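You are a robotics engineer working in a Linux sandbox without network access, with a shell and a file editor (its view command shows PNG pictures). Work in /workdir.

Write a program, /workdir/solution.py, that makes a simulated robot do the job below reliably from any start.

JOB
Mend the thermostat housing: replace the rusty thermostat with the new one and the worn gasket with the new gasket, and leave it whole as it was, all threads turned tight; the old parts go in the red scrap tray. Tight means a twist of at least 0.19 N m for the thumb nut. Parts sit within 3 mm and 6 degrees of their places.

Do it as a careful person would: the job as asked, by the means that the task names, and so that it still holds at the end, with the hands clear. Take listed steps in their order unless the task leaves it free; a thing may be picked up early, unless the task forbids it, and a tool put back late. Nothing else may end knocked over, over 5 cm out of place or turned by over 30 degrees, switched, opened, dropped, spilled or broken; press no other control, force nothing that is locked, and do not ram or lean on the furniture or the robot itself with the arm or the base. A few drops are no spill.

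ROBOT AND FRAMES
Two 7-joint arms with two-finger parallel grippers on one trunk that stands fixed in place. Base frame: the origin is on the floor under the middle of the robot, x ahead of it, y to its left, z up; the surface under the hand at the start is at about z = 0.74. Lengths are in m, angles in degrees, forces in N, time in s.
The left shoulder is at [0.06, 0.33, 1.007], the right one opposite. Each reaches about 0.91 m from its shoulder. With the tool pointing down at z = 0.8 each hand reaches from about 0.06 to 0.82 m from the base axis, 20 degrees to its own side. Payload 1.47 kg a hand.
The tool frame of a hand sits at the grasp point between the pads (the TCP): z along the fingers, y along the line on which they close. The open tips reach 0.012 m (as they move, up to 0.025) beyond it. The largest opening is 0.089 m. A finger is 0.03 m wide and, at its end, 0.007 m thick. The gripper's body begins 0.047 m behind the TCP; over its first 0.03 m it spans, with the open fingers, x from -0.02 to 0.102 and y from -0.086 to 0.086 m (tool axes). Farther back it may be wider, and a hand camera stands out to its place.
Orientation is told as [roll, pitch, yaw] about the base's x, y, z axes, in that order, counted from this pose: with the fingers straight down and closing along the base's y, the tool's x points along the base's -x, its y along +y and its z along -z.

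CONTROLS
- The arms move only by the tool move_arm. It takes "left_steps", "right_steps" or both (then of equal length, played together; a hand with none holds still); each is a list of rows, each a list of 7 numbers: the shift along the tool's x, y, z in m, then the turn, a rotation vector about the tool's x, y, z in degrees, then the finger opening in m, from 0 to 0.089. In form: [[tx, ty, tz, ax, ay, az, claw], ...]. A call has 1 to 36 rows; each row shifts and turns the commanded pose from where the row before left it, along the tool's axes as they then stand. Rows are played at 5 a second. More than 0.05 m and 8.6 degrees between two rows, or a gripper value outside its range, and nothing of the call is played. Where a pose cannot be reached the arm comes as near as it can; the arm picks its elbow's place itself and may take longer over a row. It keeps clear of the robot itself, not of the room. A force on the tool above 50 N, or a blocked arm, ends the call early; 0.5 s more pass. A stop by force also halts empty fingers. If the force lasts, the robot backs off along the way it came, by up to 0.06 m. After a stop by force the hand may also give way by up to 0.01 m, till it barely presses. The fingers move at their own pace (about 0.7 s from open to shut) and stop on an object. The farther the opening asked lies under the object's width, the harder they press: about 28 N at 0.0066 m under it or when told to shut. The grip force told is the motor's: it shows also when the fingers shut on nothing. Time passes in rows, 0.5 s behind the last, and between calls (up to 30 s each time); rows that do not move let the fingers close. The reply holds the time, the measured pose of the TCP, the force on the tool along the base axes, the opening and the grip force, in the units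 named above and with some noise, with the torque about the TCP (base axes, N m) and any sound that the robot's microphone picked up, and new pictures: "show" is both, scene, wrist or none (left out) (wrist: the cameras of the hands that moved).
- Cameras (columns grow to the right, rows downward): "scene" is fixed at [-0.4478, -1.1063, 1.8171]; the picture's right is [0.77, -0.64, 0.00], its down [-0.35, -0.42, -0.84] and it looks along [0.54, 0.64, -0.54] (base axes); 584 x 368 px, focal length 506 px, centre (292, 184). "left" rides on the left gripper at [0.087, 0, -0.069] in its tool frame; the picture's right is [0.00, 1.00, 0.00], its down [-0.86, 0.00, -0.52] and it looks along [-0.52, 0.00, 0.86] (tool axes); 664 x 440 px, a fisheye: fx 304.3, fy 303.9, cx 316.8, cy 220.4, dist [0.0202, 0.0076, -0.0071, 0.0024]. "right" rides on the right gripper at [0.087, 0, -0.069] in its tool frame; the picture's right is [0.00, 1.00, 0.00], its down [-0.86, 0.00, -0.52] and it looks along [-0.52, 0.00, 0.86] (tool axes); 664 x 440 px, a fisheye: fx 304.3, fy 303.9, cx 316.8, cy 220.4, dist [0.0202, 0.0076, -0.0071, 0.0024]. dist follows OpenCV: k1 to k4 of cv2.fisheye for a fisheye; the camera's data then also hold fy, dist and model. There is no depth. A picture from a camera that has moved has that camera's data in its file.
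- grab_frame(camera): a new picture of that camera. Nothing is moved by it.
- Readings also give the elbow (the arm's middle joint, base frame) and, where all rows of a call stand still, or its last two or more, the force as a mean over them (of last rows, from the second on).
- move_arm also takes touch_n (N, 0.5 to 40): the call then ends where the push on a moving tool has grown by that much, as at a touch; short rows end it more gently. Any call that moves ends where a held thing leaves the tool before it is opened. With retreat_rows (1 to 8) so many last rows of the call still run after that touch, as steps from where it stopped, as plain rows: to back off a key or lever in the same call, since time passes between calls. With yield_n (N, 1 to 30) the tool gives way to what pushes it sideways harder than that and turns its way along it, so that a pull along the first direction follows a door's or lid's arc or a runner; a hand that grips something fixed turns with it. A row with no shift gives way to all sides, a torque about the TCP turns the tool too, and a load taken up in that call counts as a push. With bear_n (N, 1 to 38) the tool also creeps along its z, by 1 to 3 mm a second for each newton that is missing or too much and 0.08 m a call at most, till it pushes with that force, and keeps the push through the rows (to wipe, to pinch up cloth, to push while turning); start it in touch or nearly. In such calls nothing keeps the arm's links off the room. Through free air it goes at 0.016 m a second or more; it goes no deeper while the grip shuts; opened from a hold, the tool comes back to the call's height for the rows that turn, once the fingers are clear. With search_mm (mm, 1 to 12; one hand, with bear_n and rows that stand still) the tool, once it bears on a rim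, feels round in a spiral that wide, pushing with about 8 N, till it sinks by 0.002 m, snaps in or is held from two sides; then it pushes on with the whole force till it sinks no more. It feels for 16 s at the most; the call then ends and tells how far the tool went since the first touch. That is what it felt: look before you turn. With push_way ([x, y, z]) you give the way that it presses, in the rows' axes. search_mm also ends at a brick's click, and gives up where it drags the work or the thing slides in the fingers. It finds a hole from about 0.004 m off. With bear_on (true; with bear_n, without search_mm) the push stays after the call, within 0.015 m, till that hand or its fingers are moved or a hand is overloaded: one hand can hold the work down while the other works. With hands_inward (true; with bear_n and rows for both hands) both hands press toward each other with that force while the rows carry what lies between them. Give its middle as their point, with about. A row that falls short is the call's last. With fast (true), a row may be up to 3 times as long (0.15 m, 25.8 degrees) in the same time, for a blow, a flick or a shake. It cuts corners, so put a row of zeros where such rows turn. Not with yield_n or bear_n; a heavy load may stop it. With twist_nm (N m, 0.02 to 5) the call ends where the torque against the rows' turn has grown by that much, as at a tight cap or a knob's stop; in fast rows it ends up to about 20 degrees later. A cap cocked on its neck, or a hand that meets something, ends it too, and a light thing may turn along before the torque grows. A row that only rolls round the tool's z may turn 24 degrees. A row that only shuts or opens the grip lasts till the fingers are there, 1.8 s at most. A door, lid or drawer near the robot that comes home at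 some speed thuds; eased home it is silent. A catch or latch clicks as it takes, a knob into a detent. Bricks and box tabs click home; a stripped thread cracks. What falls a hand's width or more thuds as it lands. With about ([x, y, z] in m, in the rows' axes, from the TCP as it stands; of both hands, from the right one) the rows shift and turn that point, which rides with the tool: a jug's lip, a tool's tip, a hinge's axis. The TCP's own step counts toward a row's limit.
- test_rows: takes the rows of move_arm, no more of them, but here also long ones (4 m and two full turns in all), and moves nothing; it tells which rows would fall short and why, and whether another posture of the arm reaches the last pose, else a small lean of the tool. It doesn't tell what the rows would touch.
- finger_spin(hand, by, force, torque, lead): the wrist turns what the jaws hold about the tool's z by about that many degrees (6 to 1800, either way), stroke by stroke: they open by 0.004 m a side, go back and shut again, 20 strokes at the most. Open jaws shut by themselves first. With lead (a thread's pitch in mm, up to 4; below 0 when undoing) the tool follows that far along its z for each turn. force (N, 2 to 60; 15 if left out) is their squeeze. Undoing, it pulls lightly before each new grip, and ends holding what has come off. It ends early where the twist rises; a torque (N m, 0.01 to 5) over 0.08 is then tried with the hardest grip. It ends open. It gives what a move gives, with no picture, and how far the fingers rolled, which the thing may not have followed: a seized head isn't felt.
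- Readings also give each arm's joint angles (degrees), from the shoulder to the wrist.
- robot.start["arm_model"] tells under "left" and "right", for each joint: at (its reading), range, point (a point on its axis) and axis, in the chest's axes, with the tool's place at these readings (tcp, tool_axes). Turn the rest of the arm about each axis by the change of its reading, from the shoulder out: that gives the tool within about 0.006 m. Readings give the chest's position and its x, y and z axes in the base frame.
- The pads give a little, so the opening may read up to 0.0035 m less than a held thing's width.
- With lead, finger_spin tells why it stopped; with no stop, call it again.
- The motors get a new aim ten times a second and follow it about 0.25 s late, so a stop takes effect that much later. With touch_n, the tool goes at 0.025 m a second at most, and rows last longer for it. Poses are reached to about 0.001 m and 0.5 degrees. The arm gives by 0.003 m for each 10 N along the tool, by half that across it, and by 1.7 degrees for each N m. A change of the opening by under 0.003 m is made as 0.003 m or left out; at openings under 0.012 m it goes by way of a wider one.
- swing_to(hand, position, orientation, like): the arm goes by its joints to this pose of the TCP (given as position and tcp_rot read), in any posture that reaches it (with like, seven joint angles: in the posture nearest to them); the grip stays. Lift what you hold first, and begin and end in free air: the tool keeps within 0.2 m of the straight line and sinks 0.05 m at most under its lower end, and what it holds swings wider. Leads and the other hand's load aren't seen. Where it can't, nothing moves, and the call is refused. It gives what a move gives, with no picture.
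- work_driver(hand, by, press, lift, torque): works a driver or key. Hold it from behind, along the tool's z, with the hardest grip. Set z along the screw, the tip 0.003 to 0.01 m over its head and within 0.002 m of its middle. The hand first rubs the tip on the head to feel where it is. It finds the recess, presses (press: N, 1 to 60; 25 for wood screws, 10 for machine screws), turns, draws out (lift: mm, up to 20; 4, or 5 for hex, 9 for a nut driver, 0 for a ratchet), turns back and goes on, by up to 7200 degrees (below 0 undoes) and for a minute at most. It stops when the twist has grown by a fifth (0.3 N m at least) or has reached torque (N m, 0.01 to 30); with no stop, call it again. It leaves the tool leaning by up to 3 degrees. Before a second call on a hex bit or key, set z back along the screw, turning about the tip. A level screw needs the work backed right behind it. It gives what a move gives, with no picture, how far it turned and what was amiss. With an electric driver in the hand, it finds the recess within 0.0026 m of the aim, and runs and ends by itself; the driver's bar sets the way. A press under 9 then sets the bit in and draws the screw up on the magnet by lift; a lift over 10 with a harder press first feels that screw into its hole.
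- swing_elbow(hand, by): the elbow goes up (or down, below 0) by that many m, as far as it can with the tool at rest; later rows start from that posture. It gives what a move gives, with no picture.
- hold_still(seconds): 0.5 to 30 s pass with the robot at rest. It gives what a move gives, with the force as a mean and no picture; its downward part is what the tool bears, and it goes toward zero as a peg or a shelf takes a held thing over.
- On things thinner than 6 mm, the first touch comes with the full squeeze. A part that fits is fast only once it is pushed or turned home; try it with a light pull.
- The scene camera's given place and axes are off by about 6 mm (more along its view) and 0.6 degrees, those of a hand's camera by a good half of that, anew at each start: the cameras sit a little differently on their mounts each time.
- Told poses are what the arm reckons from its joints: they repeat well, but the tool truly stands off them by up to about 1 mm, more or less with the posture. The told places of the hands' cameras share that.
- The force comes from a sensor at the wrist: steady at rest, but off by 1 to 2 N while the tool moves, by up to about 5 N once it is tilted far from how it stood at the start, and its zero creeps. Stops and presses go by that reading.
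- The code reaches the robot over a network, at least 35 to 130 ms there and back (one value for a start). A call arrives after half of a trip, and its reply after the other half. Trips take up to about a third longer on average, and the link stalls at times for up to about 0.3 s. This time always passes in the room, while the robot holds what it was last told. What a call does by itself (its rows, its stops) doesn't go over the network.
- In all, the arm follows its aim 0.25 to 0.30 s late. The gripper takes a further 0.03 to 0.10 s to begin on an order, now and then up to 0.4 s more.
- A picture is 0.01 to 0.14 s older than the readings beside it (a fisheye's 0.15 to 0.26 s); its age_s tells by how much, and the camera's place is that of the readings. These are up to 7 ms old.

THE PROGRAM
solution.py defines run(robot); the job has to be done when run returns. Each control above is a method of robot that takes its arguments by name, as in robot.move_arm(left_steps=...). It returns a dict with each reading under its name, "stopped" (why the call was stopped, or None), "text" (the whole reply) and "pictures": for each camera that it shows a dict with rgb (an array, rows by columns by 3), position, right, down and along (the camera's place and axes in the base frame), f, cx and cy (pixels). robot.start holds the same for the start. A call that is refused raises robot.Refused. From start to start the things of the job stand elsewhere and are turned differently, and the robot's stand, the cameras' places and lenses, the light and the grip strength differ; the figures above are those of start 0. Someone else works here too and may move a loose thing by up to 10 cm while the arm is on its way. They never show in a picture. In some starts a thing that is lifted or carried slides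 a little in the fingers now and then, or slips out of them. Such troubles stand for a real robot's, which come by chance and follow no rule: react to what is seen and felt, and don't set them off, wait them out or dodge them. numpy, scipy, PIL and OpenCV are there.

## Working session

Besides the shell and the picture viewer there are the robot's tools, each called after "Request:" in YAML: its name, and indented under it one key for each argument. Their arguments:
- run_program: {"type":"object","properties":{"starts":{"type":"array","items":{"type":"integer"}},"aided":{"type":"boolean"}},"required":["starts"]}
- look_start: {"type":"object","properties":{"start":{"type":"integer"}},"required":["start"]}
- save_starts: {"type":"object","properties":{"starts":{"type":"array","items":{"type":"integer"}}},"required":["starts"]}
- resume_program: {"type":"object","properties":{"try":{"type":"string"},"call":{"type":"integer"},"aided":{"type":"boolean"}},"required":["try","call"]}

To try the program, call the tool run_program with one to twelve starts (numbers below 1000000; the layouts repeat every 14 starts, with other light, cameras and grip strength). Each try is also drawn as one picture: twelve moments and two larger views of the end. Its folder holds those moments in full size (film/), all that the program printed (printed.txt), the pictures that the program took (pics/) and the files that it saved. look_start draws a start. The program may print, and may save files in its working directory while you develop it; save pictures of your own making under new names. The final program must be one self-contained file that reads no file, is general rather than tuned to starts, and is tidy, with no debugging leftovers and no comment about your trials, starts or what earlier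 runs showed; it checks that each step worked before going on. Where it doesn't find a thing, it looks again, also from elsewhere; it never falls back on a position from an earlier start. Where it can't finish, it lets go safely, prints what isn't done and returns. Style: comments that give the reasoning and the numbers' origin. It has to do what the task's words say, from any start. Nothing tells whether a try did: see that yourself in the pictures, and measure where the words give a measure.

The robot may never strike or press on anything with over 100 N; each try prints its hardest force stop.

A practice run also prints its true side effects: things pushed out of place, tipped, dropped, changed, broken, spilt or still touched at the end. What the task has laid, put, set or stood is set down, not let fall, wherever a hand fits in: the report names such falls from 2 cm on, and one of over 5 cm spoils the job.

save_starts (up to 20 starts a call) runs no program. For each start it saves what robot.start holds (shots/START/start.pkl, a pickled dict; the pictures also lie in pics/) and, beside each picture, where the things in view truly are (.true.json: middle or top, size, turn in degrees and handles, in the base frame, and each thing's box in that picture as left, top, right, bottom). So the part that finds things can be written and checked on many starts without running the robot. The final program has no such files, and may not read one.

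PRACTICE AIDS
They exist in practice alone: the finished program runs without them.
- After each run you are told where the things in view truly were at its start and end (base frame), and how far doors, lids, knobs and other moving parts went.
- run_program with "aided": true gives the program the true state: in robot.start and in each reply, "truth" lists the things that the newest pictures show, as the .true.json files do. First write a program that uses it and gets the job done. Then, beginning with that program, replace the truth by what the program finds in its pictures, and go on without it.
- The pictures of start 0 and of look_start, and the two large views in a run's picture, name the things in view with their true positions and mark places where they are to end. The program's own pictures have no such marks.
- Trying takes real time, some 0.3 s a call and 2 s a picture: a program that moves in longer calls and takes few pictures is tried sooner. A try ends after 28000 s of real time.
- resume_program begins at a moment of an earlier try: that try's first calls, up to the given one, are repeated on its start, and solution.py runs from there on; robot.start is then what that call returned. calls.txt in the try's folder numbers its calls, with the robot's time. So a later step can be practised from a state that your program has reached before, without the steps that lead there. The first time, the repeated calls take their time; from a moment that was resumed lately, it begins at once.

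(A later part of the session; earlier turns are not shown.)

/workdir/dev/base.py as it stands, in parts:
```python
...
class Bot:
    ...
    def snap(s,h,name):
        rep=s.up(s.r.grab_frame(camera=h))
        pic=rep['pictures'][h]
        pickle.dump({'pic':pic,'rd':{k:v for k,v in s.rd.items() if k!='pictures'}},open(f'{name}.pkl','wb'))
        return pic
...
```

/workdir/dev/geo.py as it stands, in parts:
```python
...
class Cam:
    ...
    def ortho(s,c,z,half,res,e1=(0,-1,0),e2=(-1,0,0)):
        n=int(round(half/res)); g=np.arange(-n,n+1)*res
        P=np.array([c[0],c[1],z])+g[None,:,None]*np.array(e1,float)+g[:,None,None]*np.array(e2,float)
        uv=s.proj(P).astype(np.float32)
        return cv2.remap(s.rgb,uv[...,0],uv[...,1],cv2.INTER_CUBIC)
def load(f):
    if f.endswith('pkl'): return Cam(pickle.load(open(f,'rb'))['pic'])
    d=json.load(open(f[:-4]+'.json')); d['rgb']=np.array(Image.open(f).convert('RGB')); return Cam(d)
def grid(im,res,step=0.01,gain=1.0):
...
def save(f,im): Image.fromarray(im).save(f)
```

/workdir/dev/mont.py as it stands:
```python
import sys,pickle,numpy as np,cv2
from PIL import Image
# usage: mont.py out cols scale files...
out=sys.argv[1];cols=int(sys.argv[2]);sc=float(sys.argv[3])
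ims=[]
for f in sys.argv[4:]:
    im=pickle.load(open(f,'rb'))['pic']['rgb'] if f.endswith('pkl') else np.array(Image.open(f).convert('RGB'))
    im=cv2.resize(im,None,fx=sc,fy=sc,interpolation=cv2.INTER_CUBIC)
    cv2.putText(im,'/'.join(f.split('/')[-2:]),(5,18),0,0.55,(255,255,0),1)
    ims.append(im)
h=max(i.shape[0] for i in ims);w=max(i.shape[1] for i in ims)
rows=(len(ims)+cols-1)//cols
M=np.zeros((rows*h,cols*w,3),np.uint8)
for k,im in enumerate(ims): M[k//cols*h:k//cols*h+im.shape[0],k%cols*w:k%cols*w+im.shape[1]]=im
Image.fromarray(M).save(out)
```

Request:
resume_program:
  try: "runs/004_start0"
  call: 31
  aided: true

```text
start 0: the program ran to its end; ended at 339 s after 64 calls; force stops 2, the hardest at 60 N; side effects: none; picture: runs/005_start0/film.png
truly, at the start (base frame, m): new thermostat middle [0.439, -0.057, 0.763], turned 178.0 degrees; new gasket middle [0.487, -0.345, 0.746], turned -150.0 degrees; water outlet middle [0.65, 0.12, 0.855], turned -90.0 degrees; thumb nut middle [0.645, 0.174, 0.834], turned -90.0 degrees; thumb nut middle [0.645, 0.066, 0.834], turned -90.0 degrees; worn gasket middle [0.645, 0.12, 0.81], turned -90.0 degrees; red scrap tray top [0.567, 0.419, 0.744], turned -60.0 degrees; red scrap tray middle [0.567, 0.419, 0.752], turned -60.0 degrees; ribbed board middle [0.499, -0.25, 0.748], turned -69.0 degrees; drilled block middle [0.625, -0.09, 0.756], turned -90.0 degrees
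truly, at the end (base frame, m): new thermostat middle [0.439, -0.057, 0.763], turned 178.0 degrees; new gasket middle [0.487, -0.345, 0.746], turned -150.0 degrees; water outlet middle [0.649, 0.12, 0.855], turned -90.0 degrees; thumb nut middle [0.48, 0.199, 0.756], turned 67.0 degrees; thumb nut middle [0.645, 0.066, 0.834], turned -85.0 degrees; worn gasket middle [0.645, 0.12, 0.81], turned -90.0 degrees; red scrap tray top [0.567, 0.419, 0.744], turned -60.0 degrees; drilled block middle [0.625, -0.09, 0.756], turned -90.0 degrees; belt pulley middle [0.393, -0.318, 0.749], turned -71.0 degrees; thermostat leaflet middle [0.91, 0.178, 0.873], turned -103.0 degrees; red scrap tray middle [0.567, 0.419, 0.752], turned -60.0 degrees; ribbed board middle [0.499, -0.25, 0.748], turned -69.0 degrees
, 'yaw': -103.0, 'tilt': 0, 'foot_top_z': [0.74, 1.005]}, {'name': 'belt pulley', 'centre': [0.393, -0.318, 0.749], 'size': [0.056, 0.055, 0.018], 'yaw': -71.0, 'tilt': 0, 'foot_top_z': [0.74, 0.758]}, {'name': 'red scrap tray', 'centre': [0.567, 0.419, 0.752], 'size': [0.22, 0.15, 0.024], 'yaw': -60.0, 'tilt': 0, 'foot_top_z': [0.74, 0.764]}, {'name': 'ribbed board', 'centre': [0.499, -0.25, 0.748], 'size': [0.09, 0.084, 0.016], 'yaw': -69.0, 'tilt': 0, 'foot_top_z': [0.74, 0.756]}]
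go left [0.645 0.12  0.87 ] [0. 0. 0.] -> [0.6453, 0.1206, 0.8706] [-0.3, 0.0, -0.2] F [0.0, -0.5, 0.4] w 0.0889 None J [65.0, 85.2, -101.5, 79.6, 87.6, 102.3, 164.5]
go left [0.69 0.12 0.87] [0. 0. 0.] -> [0.6895, 0.1199, 0.8698] [0.2, 0.0, 0.3] F [0.0, -0.7, 0.3] w 0.0889 None J [54.5, 83.3, -98.9, 63.7, 87.7, 100.9, 170.3]
go left [0.645 0.12  0.87 ] [ 0.  0. 90.] -> [0.6869, 0.1202, 0.8694] [0.3, 0.1, 5.7] F [-0.3, -0.4, 0.2] w 0.0889 None J [54.9, 84.8, -101.0, 64.7, 89.6, 102.2, 175.3]
go left [0.645 0.12  0.87 ] [  0.   0. 179.] -> [0.6869, 0.1199, 0.8695] [0.3, 0.1, 5.6] F [0.0, -0.2, 0.1] w 0.0889 None J [54.9, 84.7, -101.0, 64.6, 89.6, 102.2, 175.3]
go left [0.645 0.12  0.87 ] [  0.   0. -90.] -> [0.6469, 0.122, 0.87] [0.1, -0.4, -89.8] F [4.2, 2.0, 0.0] w 0.0889 None J [64.8, 85.5, -101.7, 79.6, 88.0, 102.3, 74.7]
go left [0.645 0.19  0.86 ] [  0. -40. -90.] -> [0.6431, 0.1877, 0.8592] [0.0, -40.1, -90.1] F [0.1, -0.3, 0.8] w 0.0889 None J [51.8, 74.5, -86.8, 94.4, 105.9, 111.7, 53.2]
go left [0.645 0.12  0.9  ] [  0.   0. 180.] -> [0.6567, 0.1821, 0.8789] [5.7, -13.5, -139.9] F [1.8, 4.8, -3.0] w 0.0886 stopped in row 10 (left hand): the force on the tool passed its limit at 60 N (the readings are from after the stop); the commanded pose is now the measured one J [51.6, 80.7, -98.4, 75.6, 92.6, 111.7, 18.1]
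go left [0.645 0.12  0.9  ] [ 0.  0. 90.] -> [0.6438, 0.117, 0.9026] [-0.3, 0.8, 89.3] F [0.0, -0.5, 0.3] w 0.0889 None J [64.0, 84.8, -106.1, 78.0, 89.0, 106.7, -105.5]
go left [0.645 0.12  0.9  ] [0. 0. 0.] -> [0.6452, 0.1191, 0.8999] [-0.2, 0.2, 0.0] F [-0.2, -0.6, 0.3] w 0.0889 None J [48.8, 40.0, -41.2, 81.2, 27.2, 69.1, -175.5]
go left [0.58 0.12 0.84] [  0. -35.   0.] -> [0.5795, 0.121, 0.8401] [0.3, -35.0, -0.2] F [0.5, -0.5, 0.9] w 0.0889 None J [72.8, 25.0, -47.7, 134.7, 2.7, -2.5, -149.9]
go left [0.6  0.12 0.92] [0. 0. 0.] -> [0.6003, 0.1204, 0.9208] [-0.1, -0.1, -0.1] F [-0.3, -0.3, 0.1] w 0.0889 None J [46.7, 26.2, -31.0, 93.9, 14.7, 63.9, -168.3]
```

```bash
cd /workdir/runs/005_start0; cut -c1-330 printed.txt | head -50; cat calls.txt | sed -n 30,55p; python3 ../../dev/mont.py /tmp/a.png 3 1 p0.pkl p1.pkl p2.pkl p3.pkl p4.pkl p5.pkl
```

```text
go left [0.48 0.2  0.92] [ 0.  0. 10.] -> [0.4802, 0.2001, 0.92] [0.1, 0.0, 10.2] F [-0.1, -0.1, -0.1] w 0.0255 None J [104.8, 38.9, -98.6, 125.0, 41.8, 68.3, 175.6]
go left [0.48  0.2   0.797] [ 0.  0. 10.] -> [0.4796, 0.2, 0.7971] [0.1, 0.0, 10.0] F [-0.1, -0.2, -0.7] w 0.0255 None J [93.1, 49.2, -79.7, 130.0, 60.9, 58.3, 165.3]
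   T thumb nut [0.479, 0.2, 0.765] 67.0 1 [0.749, 0.782]
   T thumb nut [0.645, 0.066, 0.834] -90.0 0 [0.818, 0.85]
go left [0.48 0.2  0.78] [ 0.  0. 10.] -> [0.4799, 0.1996, 0.7879] [0.0, -0.1, 9.9] F [0.0, -0.3, 0.2] w 0.0255 stopped in row 13 (left hand): the force on the tool changed by as much as was asked; the commanded pose now lies on the row's line, as far along as the tool got J [92.1, 49.6, -77.9, 130.0, 62.1, 57.3, 164.7]
{'stopped': "stopped in row 13 (left hand): the force on the tool changed by as much as was asked; the commanded pose now lies on the row's line, as far along as the tool got", 't': 226.1, 'left_position': [0.4799, 0.1996, 0.7879], 'left_tcp_rot': [0.0, -0.1, 9.9], 'left_force': [0.0, -0.3, 0.2], 'left_torque': [0.01, -0.01, 0.0
   T thumb nut [0.48, 0.2, 0.756] 67.0 1 [0.74, 0.772]
   T thumb nut [0.645, 0.066, 0.834] -90.0 0 [0.818, 0.85]
grip left 0.04 0.0395 0.0 [-0.2, -0.4, 0.3] None
   T thumb nut [0.48, 0.199, 0.756] 67.0 0 [0.74, 0.772]
   T thumb nut [0.645, 0.066, 0.834] -90.0 0 [0.818, 0.85]
go left [0.48 0.2  0.94] [ 0.  0. 10.] -> [0.4793, 0.201, 0.9405] [0.0, -0.2, 10.0] F [-0.1, 0.4, 0.0] w 0.0395 None J [103.6, 46.6, -102.7, 122.8, 46.9, 76.0, 171.2]
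   T thumb nut [0.48, 0.199, 0.756] 67.0 0 [0.74, 0.772]
   T thumb nut [0.645, 0.066, 0.834] -90.0 0 [0.818, 0.85]
go left [0.645 0.066 0.94 ] [ 0.  0. 90.] -> [0.5139, 0.1729, 0.9391] [0.2, 0.1, 26.4] F [-0.1, 0.1, 0.3] w 0.0395 None J [80.2, 93.7, -119.2, 110.1, 82.8, 118.7, 175.5]
go left [0.645 0.066 0.864] [ 0.  0. 90.] -> [0.5145, 0.1724, 0.9393] [0.1, 0.0, 26.4] F [0.2, 0.2, -0.1] w 0.0395 None J [75.3, 101.2, -125.3, 109.8, 89.1, 126.9, 175.1]
{'stopped': 'the jaws are shut, and hold nothing', 't': 233.2, 'left_position': [0.5145, 0.1724, 0.9394], 'left_tcp_rot': [0.1, 0.1, 26.4], 'left_force': [-0.1, 0.0, -0.1], 'left_mean force': [-0.11, -0.09, 0.15], 'left_torque': [0.0, 0.0, 0.01], 'left_width': 0.0, 'left_gripper_force': 22.8, 'left_joint angles': [75.3, 101.1, -
   T thumb nut [0.48, 0.199, 0.756] 67.0 0 [0.74, 0.772]
   T thumb nut [0.645, 0.066, 0.834] -90.0 0 [0.818, 0.85]
go left [0.5145 0.1724 0.9994] [ 0.1  0.1 26.4] -> [0.5139, 0.1726, 0.999] [0.1, 0.1, 26.4] F [-0.1, 0.0, -0.1] w 0.0147 None J [71.7, 94.2, -130.3, 102.9, 84.4, 130.2, 174.6]
   T thumb nut [0.48, 0.199, 0.756] 67.0 0 [0.74, 0.772]
   T thumb nut [0.645, 0.066, 0.834] -90.0 0 [0.818, 0.85]
go left [0.48 0.12 0.94] [ 0.  0. 90.] -> [0.5139, 0.1726, 0.9989] [0.1, 0.1, 26.9] F [-0.2, -0.1, -0.2] w 0.0147 None J [71.7, 94.2, -130.2, 102.9, 84.4, 130.2, 175.2]
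go left [0.48  0.12  0.797] [ 0.  0. 90.] -> [0.5134, 0.172, 0.9971] [0.1, 0.0, 27.5] F [-0.1, 0.1, 0.1] w 0.0147 None J [66.9, 99.9, -136.1, 103.2, 90.2, 136.9, 175.4]
   T thumb nut [0.48, 0.199, 0.756] 67.0 0 [0.74, 0.772]
   T thumb nut [0.645, 0.066, 0.834] -90.0 0 [0.818, 0.85]
go left [0.48 0.12 0.78] [ 0.  0. 90.] -> [0.3959, 0.2309, 0.8435] [12.9, 7.3, 41.2] F [-0.5, -0.2, 0.1] w 0.0147 None J [85.2, 118.4, -117.5, 128.9, 81.5, 135.5, 175.4]
{'stopped': None, 't': 285.9, 'left_position': [0.3959, 0.2309, 0.8435], 'left_tcp_rot': [12.9, 7.3, 41.2], 'left_force': [-0.5, -0.2, 0.1], 'left_torque': [0.02, -0.08, 0.0], 'left_width': 0.0147, 'left_gripper_force': 0.1, 'left_joint angles': [85.2, 118.4, -117.5, 128.9, 81.5, 135.5, 175.4], 'left hand out of reach, approache
   T thumb nut [0.48, 0.199, 0.756] 67.0 0 [0.74, 0.772]
   T thumb nut [0.645, 0.066, 0.834] -90.0 0 [0.818, 0.85]
grip left 0.04 0.0399 0.0 [-0.6, 0.1, -0.2] None
go left [0.48 0.12 0.95] [ 0.  0. 90.] -> [0.3957, 0.2304, 0.8437] [12.8, 7.4, 41.2] F [-0.5, -0.1, 0.0] w 0.0399 None J [85.2, 118.2, -117.5, 128.8, 81.4, 135.6, 175.3]
   T thumb nut [0.48, 0.199, 0.756] 67.0 0 [0.74, 0.772]
   T thumb nut [0.645, 0.066, 0.834] -90.0 0 [0.818, 0.85]
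go left [0.645 0.12  0.95 ] [0. 0. 0.] -> [0.6444, 0.1199, 0.9503] [-0.3, 0.1, -0.2] F [-0.2, -0.3, 0.2] w 0.0598 None J [59.6, 83.6, -113.0, 72.0, 91.1, 114.0, 166.4]
go left [0.648 0.12  0.873] [0. 0. 0.] -> [0.6479, 0.121, 0.8733] [0.1, -0.2, 0.3] F [-0.1, -0.3, 0.2] w 0.0598 None J [62.8, 91.6, -109.6, 78.9, 95.6, 108.6, 165.4]
grip left 0.02 0.0339 28.3 [0.3, -2.5, 0.2] None
   T new thermostat [0.439, -0.057, 0.763] 178.0 0 [0.74, 0.787]
   T new gasket [0.487, -0.345, 0.746] -150.0 0 [0.74, 0.752]
   T water outlet [0.65, 0.12, 0.855] -90.0 0 [0.808, 0.903]
   T thumb nut [0.48, 0.199, 0.756] 67.0 0 [0.74, 0.772]
   T thumb nut [0.645, 0.066, 0.834] -90.0 0 [0.818, 0.85]
   T worn gasket [0.645, 0.12, 0.81] -90.0 0 [0.804, 0.816]
go left [0.648 0.12  0.89 ] [0. 0. 0.] -> [0.6481, 0.1192, 0.8742] [0.2, 0.6, -0.3] F [1.5, -3.0, -27.4] w 0.0339 None J [62.3, 90.8, -109.1, 77.5, 94.7, 108.9, 165.4]
   T new thermostat [0.439, -0.057, 0.763] 178.0 0 [0.74, 0.787]
   T new gasket [0.487, -0.345, 0.746] -150.0 0 [0.74, 0.752]
   T water outlet [0.649, 0.119, 0.856] -90.0 1 [0.808, 0.905]
   T thumb nut [0.48, 0.199, 0.756] 67.0 0 [0.74, 0.772]
   T thumb nut [0.645, 0.066, 0.834] -90.0 0 [0.818, 0.85]
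   T worn gasket [0.645, 0.12, 0.811] -90.0 1 [0.804, 0.817]
30 218.9 s grab_frame
31 220.0 s move_arm
32 221.5 s move_arm
33 221.6 s grab_frame
34 223.0 s move_arm
35 226.1 s move_arm
36 226.1 s grab_frame
37 227.1 s move_arm
38 227.1 s grab_frame
39 228.6 s move_arm
40 228.6 s grab_frame
41 230.0 s move_arm
42 230.0 s grab_frame
43 230.8 s move_arm
44 233.2 s finger_spin
45 234.2 s move_arm
46 234.2 s grab_frame
47 235.0 s move_arm
48 235.8 s move_arm
49 243.8 s move_arm
50 252.4 s move_arm
51 260.3 s move_arm
52 268.2 s move_arm
53 276.2 s move_arm
54 284.1 s move_arm
55 285.9 s move_arm
```

View /tmp/a.png

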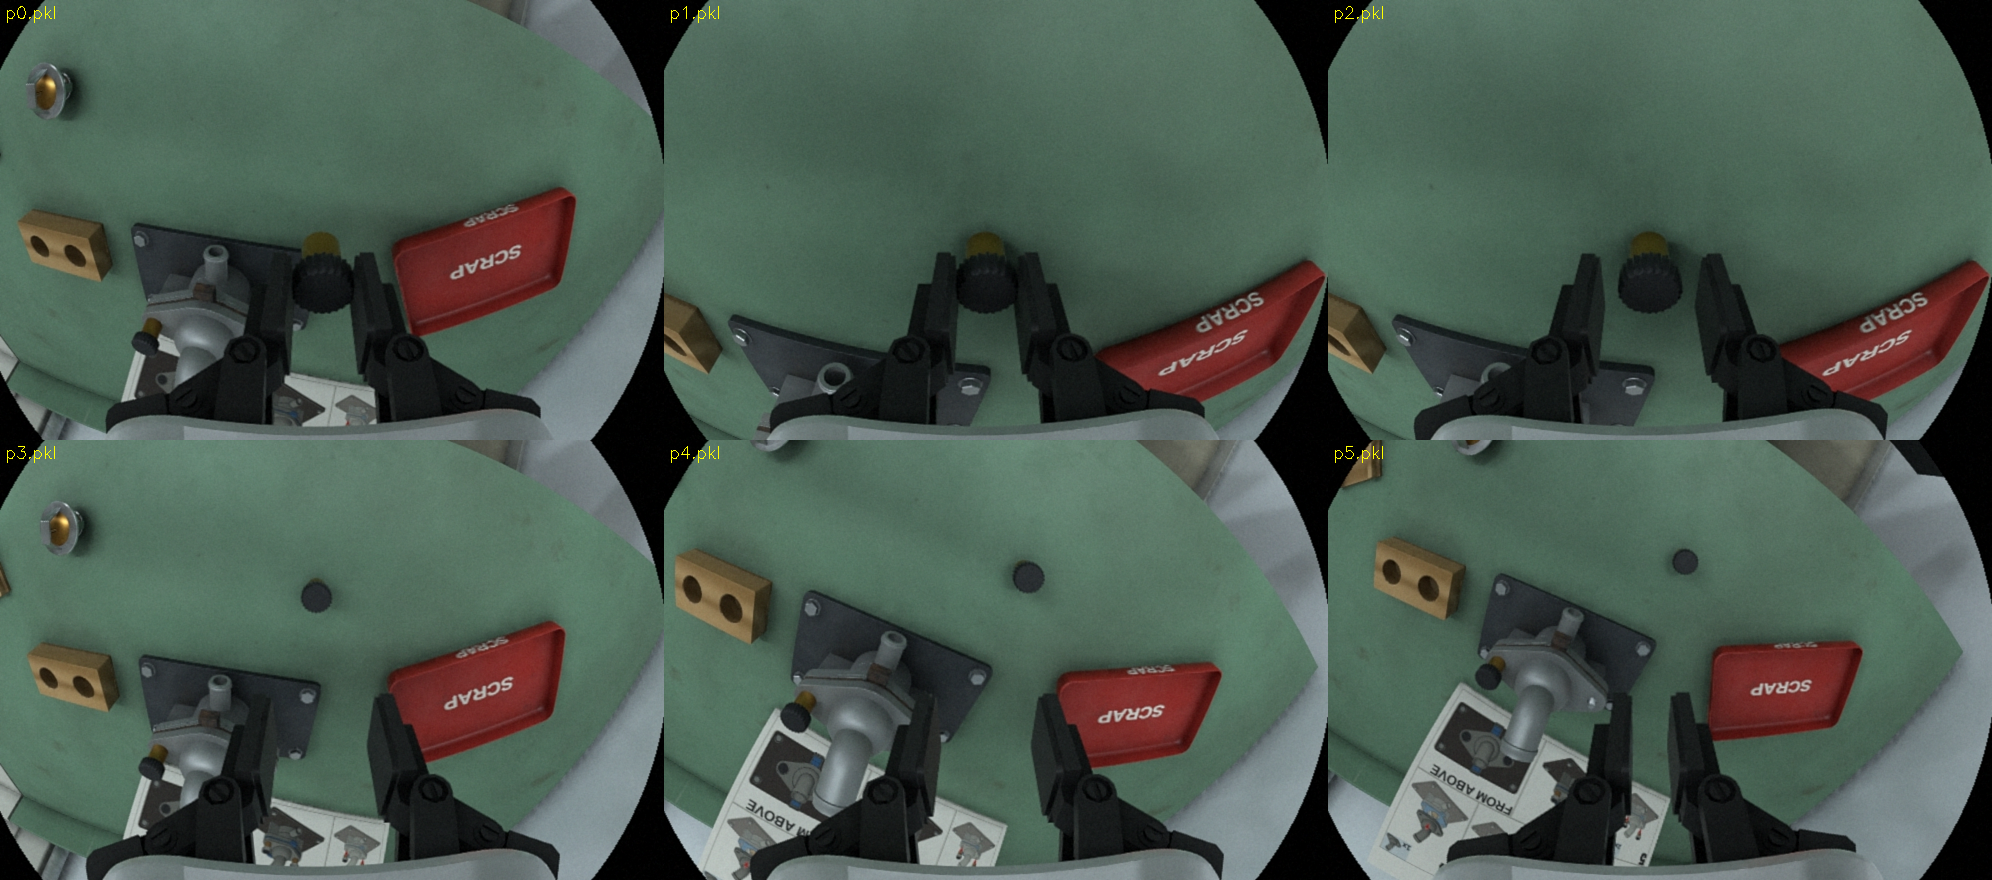

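```bash
cd /workdir/dev; cat > maps.py <<'EOF'
from geo import *
import json
ims=[]
for i in range(14):
    s=pickle.load(open(f'../shots/{i}/start.pkl','rb'))
    H=[t for t in json.load(open(f'../shots/{i}/pics/000_left.true.json'))['things'] if t['name']=='worn gasket'][0]['centre']
    res=0.0025
    l=Cam(s['pictures']['left']).ortho(H,0.74,0.8,res); r=Cam(s['pictures']['right']).ortho(H,0.74,0.8,res)
    n=l.shape[0]//2
    im=np.hstack([l[:,:n+40],r[:,n+40:]])
    im=grid(im,res,0.1,1.2)
    for y in(0.33,-0.33):
        cv2.circle(im,(int(n-(y-H[1])/res),int(n-(0.06-H[0])/res)),int(0.72/res),(255,255,255),1)
    im=im[n-170:n+170]
    cv2.putText(im,f'{i} {H[:2]}',(5,18),0,0.6,(255,255,0),2)
    ims.append(im)
ims.append(ims[0]*0)
save('/tmp/a.png',np.vstack([np.hstack(ims[k:k+3]) for k in range(0,15,3)]))
EOF
python3 maps.py
```

```text
(no output)
```

View /tmp/a.png

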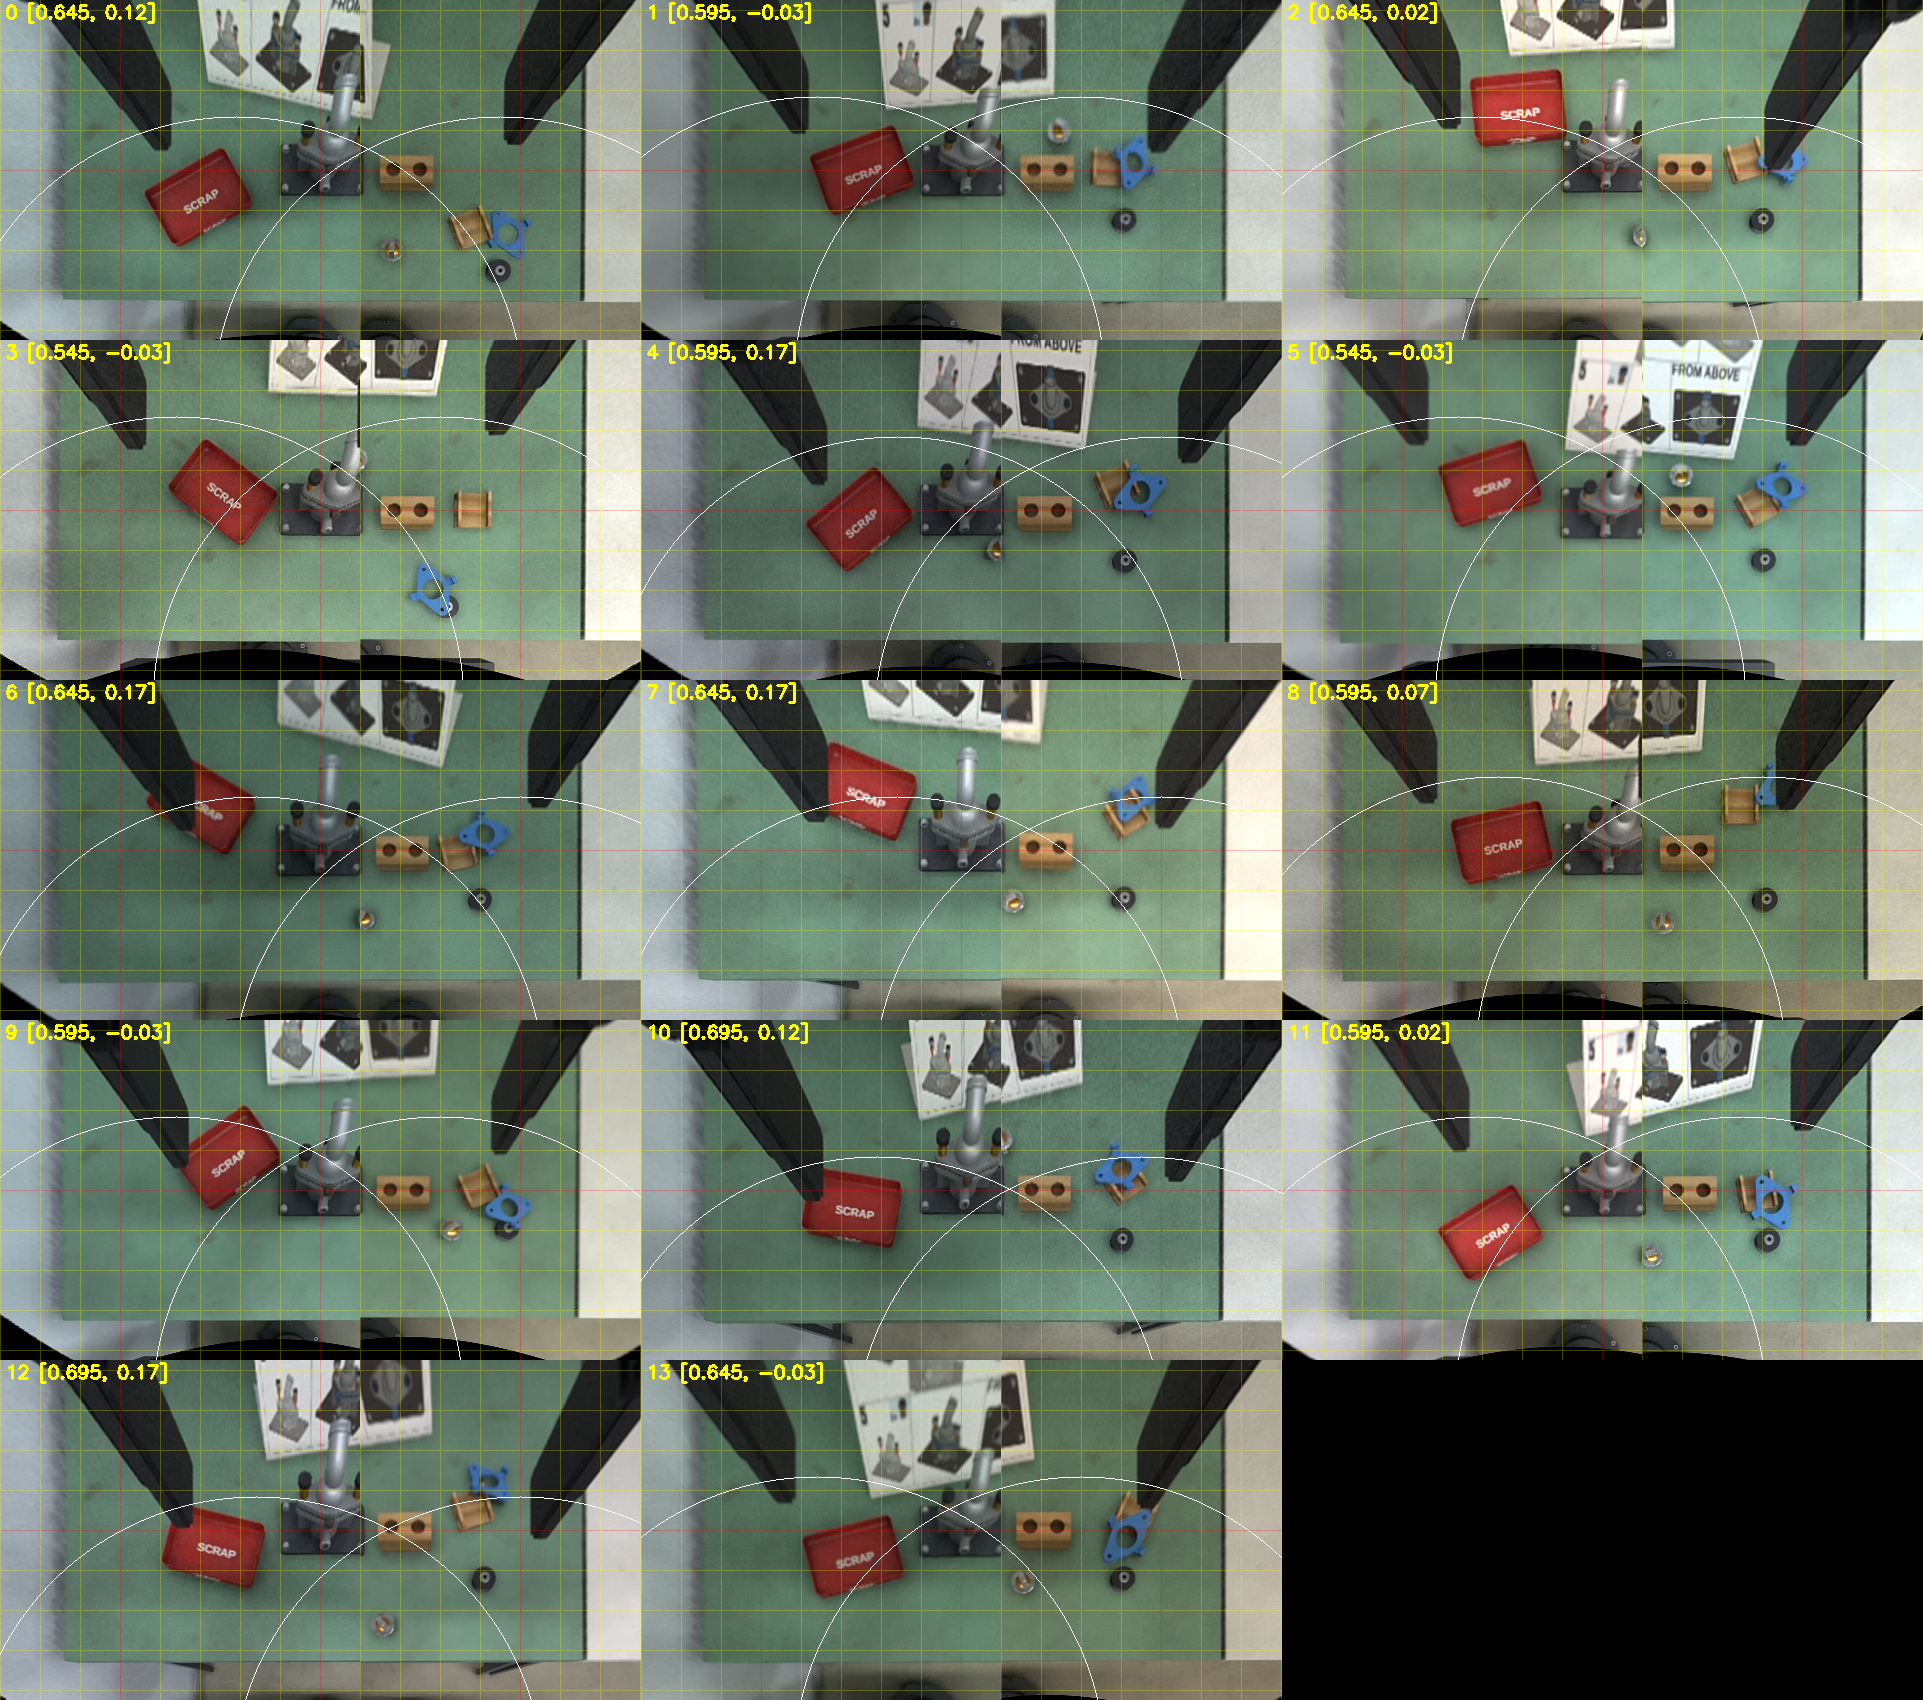

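```bash
cd /workdir; cat > dev/base.py <<'EOF'
import numpy as np, cv2, pickle, time
from scipy.spatial.transform import Rotation as Rot
R0=np.diag([-1.,1.,-1.])
def rot(rpy): return Rot.from_euler('xyz',rpy,degrees=True).as_matrix()@R0
def rpy(R): return Rot.from_matrix(R@R0).as_euler('xyz',degrees=True)
def unit(v): v=np.asarray(v,float); return v/np.linalg.norm(v)
def rv2m(v): return Rot.from_rotvec(v,degrees=True).as_matrix()
def m2rv(R): return Rot.from_matrix(R).as_rotvec(degrees=True)
SH={'left':np.array([0.06,0.33,1.007]),'right':np.array([0.06,-0.33,1.007])}
def wrist(h,p,R):
    f=p-0.2468*R[:,2]; u=SH[h]-f; u=unit(u-R[:,2]*(u@R[:,2]))
    return np.linalg.norm(f+0.076*u-SH[h]), np.degrees(np.arctan2(u@R[:,1],u@R[:,0]))%360
class Bot:
    def __init__(s,robot):
        s.r=robot; s.last=robot.start; s.n=0
        s.w={h:(0.089 if robot.start[h+'_width']>0.088 else max(0,robot.start[h+'_width']-(0.01 if robot.start[h+'_gripper_force']>5 else 0))) for h in('left','right')}
        s.rd=dict(robot.start); s.cmd={h:s.pose(h) for h in SH}
    def up(s,rep):
        s.last=rep; s.rd.update(rep); return rep
    def sync(s,h): s.cmd[h]=s.pose(h)
    def pose(s,h): return np.array(s.rd[h+'_position'],float),rot(s.rd[h+'_tcp_rot'])
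    def rows(s,h,p,R,w,step=0.04,astep=8):
        p0,Ra=s.cmd[h]
        ax=np.cross(Ra[:,2],R[:,2]); sw=ax/(np.linalg.norm(ax)+1e-12)*np.degrees(np.arctan2(np.linalg.norm(ax),Ra[:,2]@R[:,2]))
        tw=m2rv((rv2m(sw)@Ra).T@R)[2]
        j7=s.rd[h+'_joint angles'][6]*(1 if h=='left' else -1)+180
        w0=wrist(h,p0,Ra)[1]; w0+=360*round((j7-w0)/360)
        if abs(tw)>3 or np.linalg.norm(p-p0)>0.03:
            tw+=360*round((w0-wrist(h,p,R)[1]-tw)/360)
        n=max(1,int(np.ceil(max(np.linalg.norm(p-p0)/step,np.hypot(np.linalg.norm(sw),tw)/astep))))
        out=[];Rc=Ra
        for i in range(1,n+1):
            Rn=rv2m(sw*i/n)@Ra@rv2m([0,0,tw*i/n])
            out.append([*(Rc.T@((p-p0)/n)),*m2rv(Rc.T@Rn),w]); Rc=Rn
        return [[float(v) for v in r] for r in out]
    def go(s,h,p,R=None,w=None,step=0.04,astep=8,quiet=False,**kw):
        p=np.array(p,float)
        if R is None: R=s.cmd[h][1]
        R=np.array(R,float)
        if R.shape==(3,): R=rot(R)
        if w is not None: s.w[h]=w
        rows=s.rows(h,p,R,s.w[h],step,astep)
        while rows:
            rep=s.up(s.r.move_arm(**{h+'_steps':rows[:36]},**kw)); rows=rows[36:]
            if rep['stopped']: break
        s.cmd[h]=(p,R)
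        q,Q=s.pose(h)
        if not quiet: print('go',h,np.round(p,4),np.round(rpy(R),1),'err',np.round((q-p)*1000,1),np.round(m2rv(Q@R.T),1),'F',rep[h+'_force'],'w',rep[h+'_width'],(rep['stopped'] or '')[:70],'J',rep[h+'_joint angles'],'wr',np.round(wrist(h,p,R),3),rep['t'])
        if rep['stopped'] or 'bear_n' in kw: s.sync(h)
        elif np.linalg.norm(q-p)>0.004:
            print(rep['text']); s.sync(h); raise RuntimeError('short')
        return rep
    def fine(s,h,n=1):
        p,R=s.cmd[h]
        for i in range(n):
            s.sync(h); s.go(h,p,R)
    def grip(s,h,w):
        s.w[h]=w
        rep=s.up(s.r.move_arm(**{h+'_steps':[[0,0,0,0,0,0,w]]}))
        print('grip',h,w,rep[h+'_width'],rep[h+'_gripper_force'],rep[h+'_force'],rep['stopped'])
        return rep
    def hold(s,h,t=0.5):
        rep=s.up(s.r.hold_still(seconds=t)); q,Q=s.pose(h); p,R=s.cmd[h]
        print('hold err',np.round((q-p)*1000,1),np.round(m2rv(Q@R.T),1),rep[h+'_mean force'],rep[h+'_torque'])
    def elbow(s,h,by=0.3):
        try: rep=s.up(s.r.swing_elbow(hand=h,by=by)); print('elbow',rep[h+'_joint angles'],rep[h+'_elbow'],rep[h+'_position'],rep['stopped'],rep['t'])
        except s.r.Refused as e: print('refused',e)
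    def snap(s,h,name):
        rep=s.up(s.r.grab_frame(camera=h))
        pic=rep['pictures'][h]
        pickle.dump({'pic':pic,'truth':rep.get('truth'),'rd':{k:v for k,v in s.rd.items() if k!='pictures'}},open(f'{name}.pkl','wb'))
        return pic
def tr(b,names=('thumb nut',)):
    for t in b.last.get('truth',[]):
        if t['name'] in names: print('   T',t['name'],t.get('centre'),t['yaw'],t.get('tilt'),t.get('foot_top_z'))
def short(rep,h):
    o='right' if h=='left' else 'left'
    print({k:v for k,v in rep.items() if not k.startswith((o,'chest','text','truth','pictures')) and 'elbow' not in k})
EOF
cat dev/base.py > solution.py; cat >> solution.py <<'EOF'
ALL=('water outlet','worn gasket','rusty thermostat')
def run(robot):
    b=Bot(robot); t0=time.time()
    h='left'
    b.elbow(h)
    b.go(h,[0.55,0.1,0.97],[0,0,90]); b.hold(h); b.hold(h); b.fine(h,3); b.hold(h); b.elbow(h)
    b.go(h,[0.645,0.066,0.94],[0,0,90],w=0.04); b.hold(h); b.fine(h,3)
    b.go(h,[0.645,0.066,0.864],[0,0,90],touch_n=4); b.hold(h); b.fine(h,2)
    print(robot.test_rows(left_steps=[[0.,-0.3,0,0,0,0,0.04],[0,0,0,0,0,200,0.04]]))
    for i in range(5):
        rep=b.up(robot.finger_spin(hand=h,by=-1800,force=20,torque=0.5,lead=-1.25)); short(rep,h); tr(b); print(time.time()-t0)
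        if rep['left_width']<0.03: break
    b.w[h]=0.015; b.sync(h)
    p,R=b.pose(h)
    b.go(h,p+[0,0,0.06]); b.snap(h,'p5'); tr(b)
    b.go(h,[0.48,0.12,0.94],[0,0,90]); 
    b.go(h,[0.48,0.12,0.797],[0,0,90]); tr(b)
    b.go(h,[0.48,0.12,0.78],[0,0,90],touch_n=2,step=0.001);  tr(b)
    b.grip(h,0.04);
    b.go(h,[0.48,0.12,0.95],[0,0,90]); b.snap(h,'p6'); tr(b); b.elbow(h)
    b.go(h,[0.645,0.12,0.95],[0,0,0],w=0.06); b.fine(h); b.snap(h,'o0')
    b.go(h,[0.648,0.12,0.873],[0,0,0],touch_n=4); b.snap(h,'o1')
    b.grip(h,0.02); tr(b,ALL); b.hold(h)
    b.go(h,[0.648,0.12,0.89],[0,0,0],step=0.002); b.snap(h,'o2'); tr(b,ALL)
    b.go(h,[0.648,0.12,0.95],[0,0,0],step=0.01); b.snap(h,'o3'); tr(b,ALL)
    b.hold(h)
    b.go(h,[0.42,0.27,0.95],[0,0,30],step=0.02); b.snap(h,'o4'); tr(b,ALL)
    b.go(h,[0.42,0.27,0.815],step=0.02)
    b.go(h,[0.42,0.27,0.79],touch_n=3,step=0.001);  tr(b,ALL)
    b.grip(h,0.06)
    b.go(h,[0.42,0.27,0.95]); b.snap(h,'o5'); b.elbow(h)
    b.go(h,[0.645,0.12,0.93],[0,0,0],w=0.089); b.snap(h,'i0'); print(b.last['truth'])
    b.go(h,[0.645,0.12,0.87],[0,0,0]); b.snap(h,'i1')
    b.go(h,[0.69,0.12,0.87],[0,0,0]); b.snap(h,'i2')
    b.go(h,[0.645,0.12,0.87],[0,0,90]); b.snap(h,'i3')
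    b.go(h,[0.645,0.12,0.87],[0,0,179]); b.snap(h,'i4')
    b.go(h,[0.645,0.12,0.87],[0,0,270]); b.snap(h,'i5')
    b.go(h,[0.645,0.19,0.86],[0,-40,270]); b.snap(h,'i6')
    b.go(h,[0.645,0.19,0.92],[0,0,270])
    b.go(h,[0.6,0.12,0.92],[0,0,0])
    b.go(h,[0.58,0.12,0.84],[0,-35,0]); b.snap(h,'i7')
    b.go(h,[0.6,0.12,0.92],[0,0,0]); print(time.time()-t0)
EOF
```

```text
(no output)
```

Request:
resume_program:
  try: "runs/005_start0"
  call: 39
  aided: true

```text
start 0: the program ran to its end; ended at 523 s after 70 calls; force stops 0; side effects: none; picture: runs/006_start0/film.png
truly, at the start (base frame, m): new thermostat middle [0.439, -0.057, 0.763], turned 178.0 degrees; new gasket middle [0.487, -0.345, 0.746], turned -150.0 degrees; water outlet middle [0.65, 0.12, 0.855], turned -90.0 degrees; thumb nut middle [0.645, 0.174, 0.834], turned -90.0 degrees; thumb nut middle [0.645, 0.066, 0.834], turned -90.0 degrees; worn gasket middle [0.645, 0.12, 0.81], turned -90.0 degrees; red scrap tray top [0.567, 0.419, 0.744], turned -60.0 degrees; red scrap tray middle [0.567, 0.419, 0.752], turned -60.0 degrees; ribbed board middle [0.499, -0.25, 0.748], turned -69.0 degrees; drilled block middle [0.625, -0.09, 0.756], turned -90.0 degrees
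truly, at the end (base frame, m): new thermostat middle [0.439, -0.057, 0.763], turned 178.0 degrees; new gasket middle [0.487, -0.345, 0.746], turned -150.0 degrees; water outlet middle [0.423, 0.272, 0.787], turned -60.0 degrees; thumb nut middle [0.48, 0.199, 0.756], turned 67.0 degrees; thumb nut middle [0.48, 0.119, 0.756], turned -165.0 degrees; rusty thermostat middle [0.645, 0.12, 0.798], turned -90.0 degrees; worn gasket middle [0.645, 0.12, 0.81], turned -90.0 degrees; red scrap tray top [0.567, 0.419, 0.744], turned -60.0 degrees; drilled block middle [0.625, -0.09, 0.756], turned -90.0 degrees; belt pulley middle [0.393, -0.318, 0.749], turned -71.0 degrees; thermostat leaflet middle [0.91, 0.178, 0.873], turned -103.0 degrees; red scrap tray middle [0.567, 0.419, 0.752], turned -60.0 degrees; ribbed board middle [0.499, -0.25, 0.748], turned -69.0 degrees
 [0.625, -0.09, 0.756], 'size': [0.124, 0.064, 0.032], 'yaw': -90.0, 'tilt': 0, 'foot_top_z': [0.74, 0.772]}, {'name': 'thermostat leaflet', 'centre': [0.91, 0.178, 0.873], 'size': [0.42, 0.193, 0.265], 'yaw': -103.0, 'tilt': 0, 'foot_top_z': [0.74, 1.005]}, {'name': 'belt pulley', 'centre': [0.393, -0.318, 0.749], 'size': [0.056, 0.055, 0.018], 'yaw': -71.0, 'tilt': 0, 'foot_top_z': [0.74, 0.758]}, {'name': 'red scrap tray', 'centre': [0.567, 0.419, 0.752], 'size': [0.22, 0.15, 0.024], 'yaw': -60.0, 'tilt': 0, 'foot_top_z': [0.74, 0.764]}, {'name': 'ribbed board', 'centre': [0.499, -0.25, 0.748], 'size': [0.09, 0.084, 0.016], 'yaw': -69.0, 'tilt': 0, 'foot_top_z': [0.74, 0.756]}]
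go left [0.645 0.12  0.87 ] [0. 0. 0.] err [ 1.2  1.2 -0.3] [0.  0.3 0. ] F [-0.2, -0.6, 0.3] w 0.0889  J [12.0, 35.3, 10.0, 84.4, -6.5, 61.1, -156.6] wr [ 0.556 19.747] 496.4
go left [0.69 0.12 0.87] [0. 0. 0.] err [ 0.3  1.1 -0.4] [0.  0.3 0. ] F [-0.1, -0.4, 0.4] w 0.0889  J [12.3, 45.1, 9.6, 68.0, -7.2, 67.7, -158.1] wr [ 0.598 18.435] 497.5
go left [0.645 0.12  0.87 ] [ 0.  0. 90.] err [ 0.6  0.9 -0.5] [-0.1 -0.   0.3] F [-0.2, -0.4, 0.2] w 0.0889  J [24.7, 34.8, -6.6, 85.0, 4.5, 60.4, -72.7] wr [  0.556 109.747] 500.7
go left [0.645 0.12  0.87 ] [  0.   0. 179.] err [ 0.7  1.2 -0.7] [0.1 0.1 0.4] F [-0.5, -0.6, 0.4] w 0.0889  J [35.3, 36.5, -20.8, 84.6, 13.8, 61.6, 11.0] wr [  0.556 198.747] 503.8
go left [0.645 0.12  0.87 ] [  0.   0. -90.] err [ 0.9  1.3 -0.8] [-0.1  0.2  0.4] F [-0.2, -0.5, 0.1] w 0.0889  J [47.8, 41.2, -39.0, 83.7, 27.4, 64.8, 94.4] wr [  0.556 289.747] 506.9
go left [0.645 0.19  0.86 ] [  0. -40. -90.] err [ 0.4  1.  -1. ] [ 0.1  0.2 -0.1] F [0.2, -0.2, 0.8] w 0.0889  J [20.1, 35.4, -24.8, 94.8, 59.7, 69.4, 57.8] wr [  0.511 271.249] 509.4
go left [0.645 0.19  0.92 ] [  0.   0. -90.] err [ 0.5  0.7 -0.4] [0.  0.  0.3] F [0.1, -0.6, 0.4] w 0.0889  J [42.6, 33.2, -38.5, 86.8, 21.7, 67.7, 90.7] wr [  0.549 283.459] 511.2
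go left [0.6  0.12 0.92] [0. 0. 0.] err [ 1.4  1.  -0.3] [ 0.  -0.1  0.4] F [-0.1, -0.5, 0.4] w 0.0889  J [17.6, 23.4, 4.2, 94.1, -2.0, 62.5, -157.2] wr [ 0.528 21.251] 519.3
go left [0.58 0.12 0.84] [  0. -35.   0.] err [0.8 0.9 0. ] [0.1 0.  0.2] F [0.7, -0.5, 0.7] w 0.0889  J [47.0, 18.8, -28.9, 128.5, -60.3, 4.1, -98.6] wr [ 0.367 32.458] 520.9
go left [0.6  0.12 0.92] [0. 0. 0.] err [ 0.7  0.8 -0.1] [ 0.  -0.1  0.1] F [-0.1, -0.4, 0.3] w 0.0889  J [17.3, 23.2, 4.6, 94.3, -2.1, 62.4, -157.4] wr [ 0.528 21.251] 522.8
400.2045753002167
```

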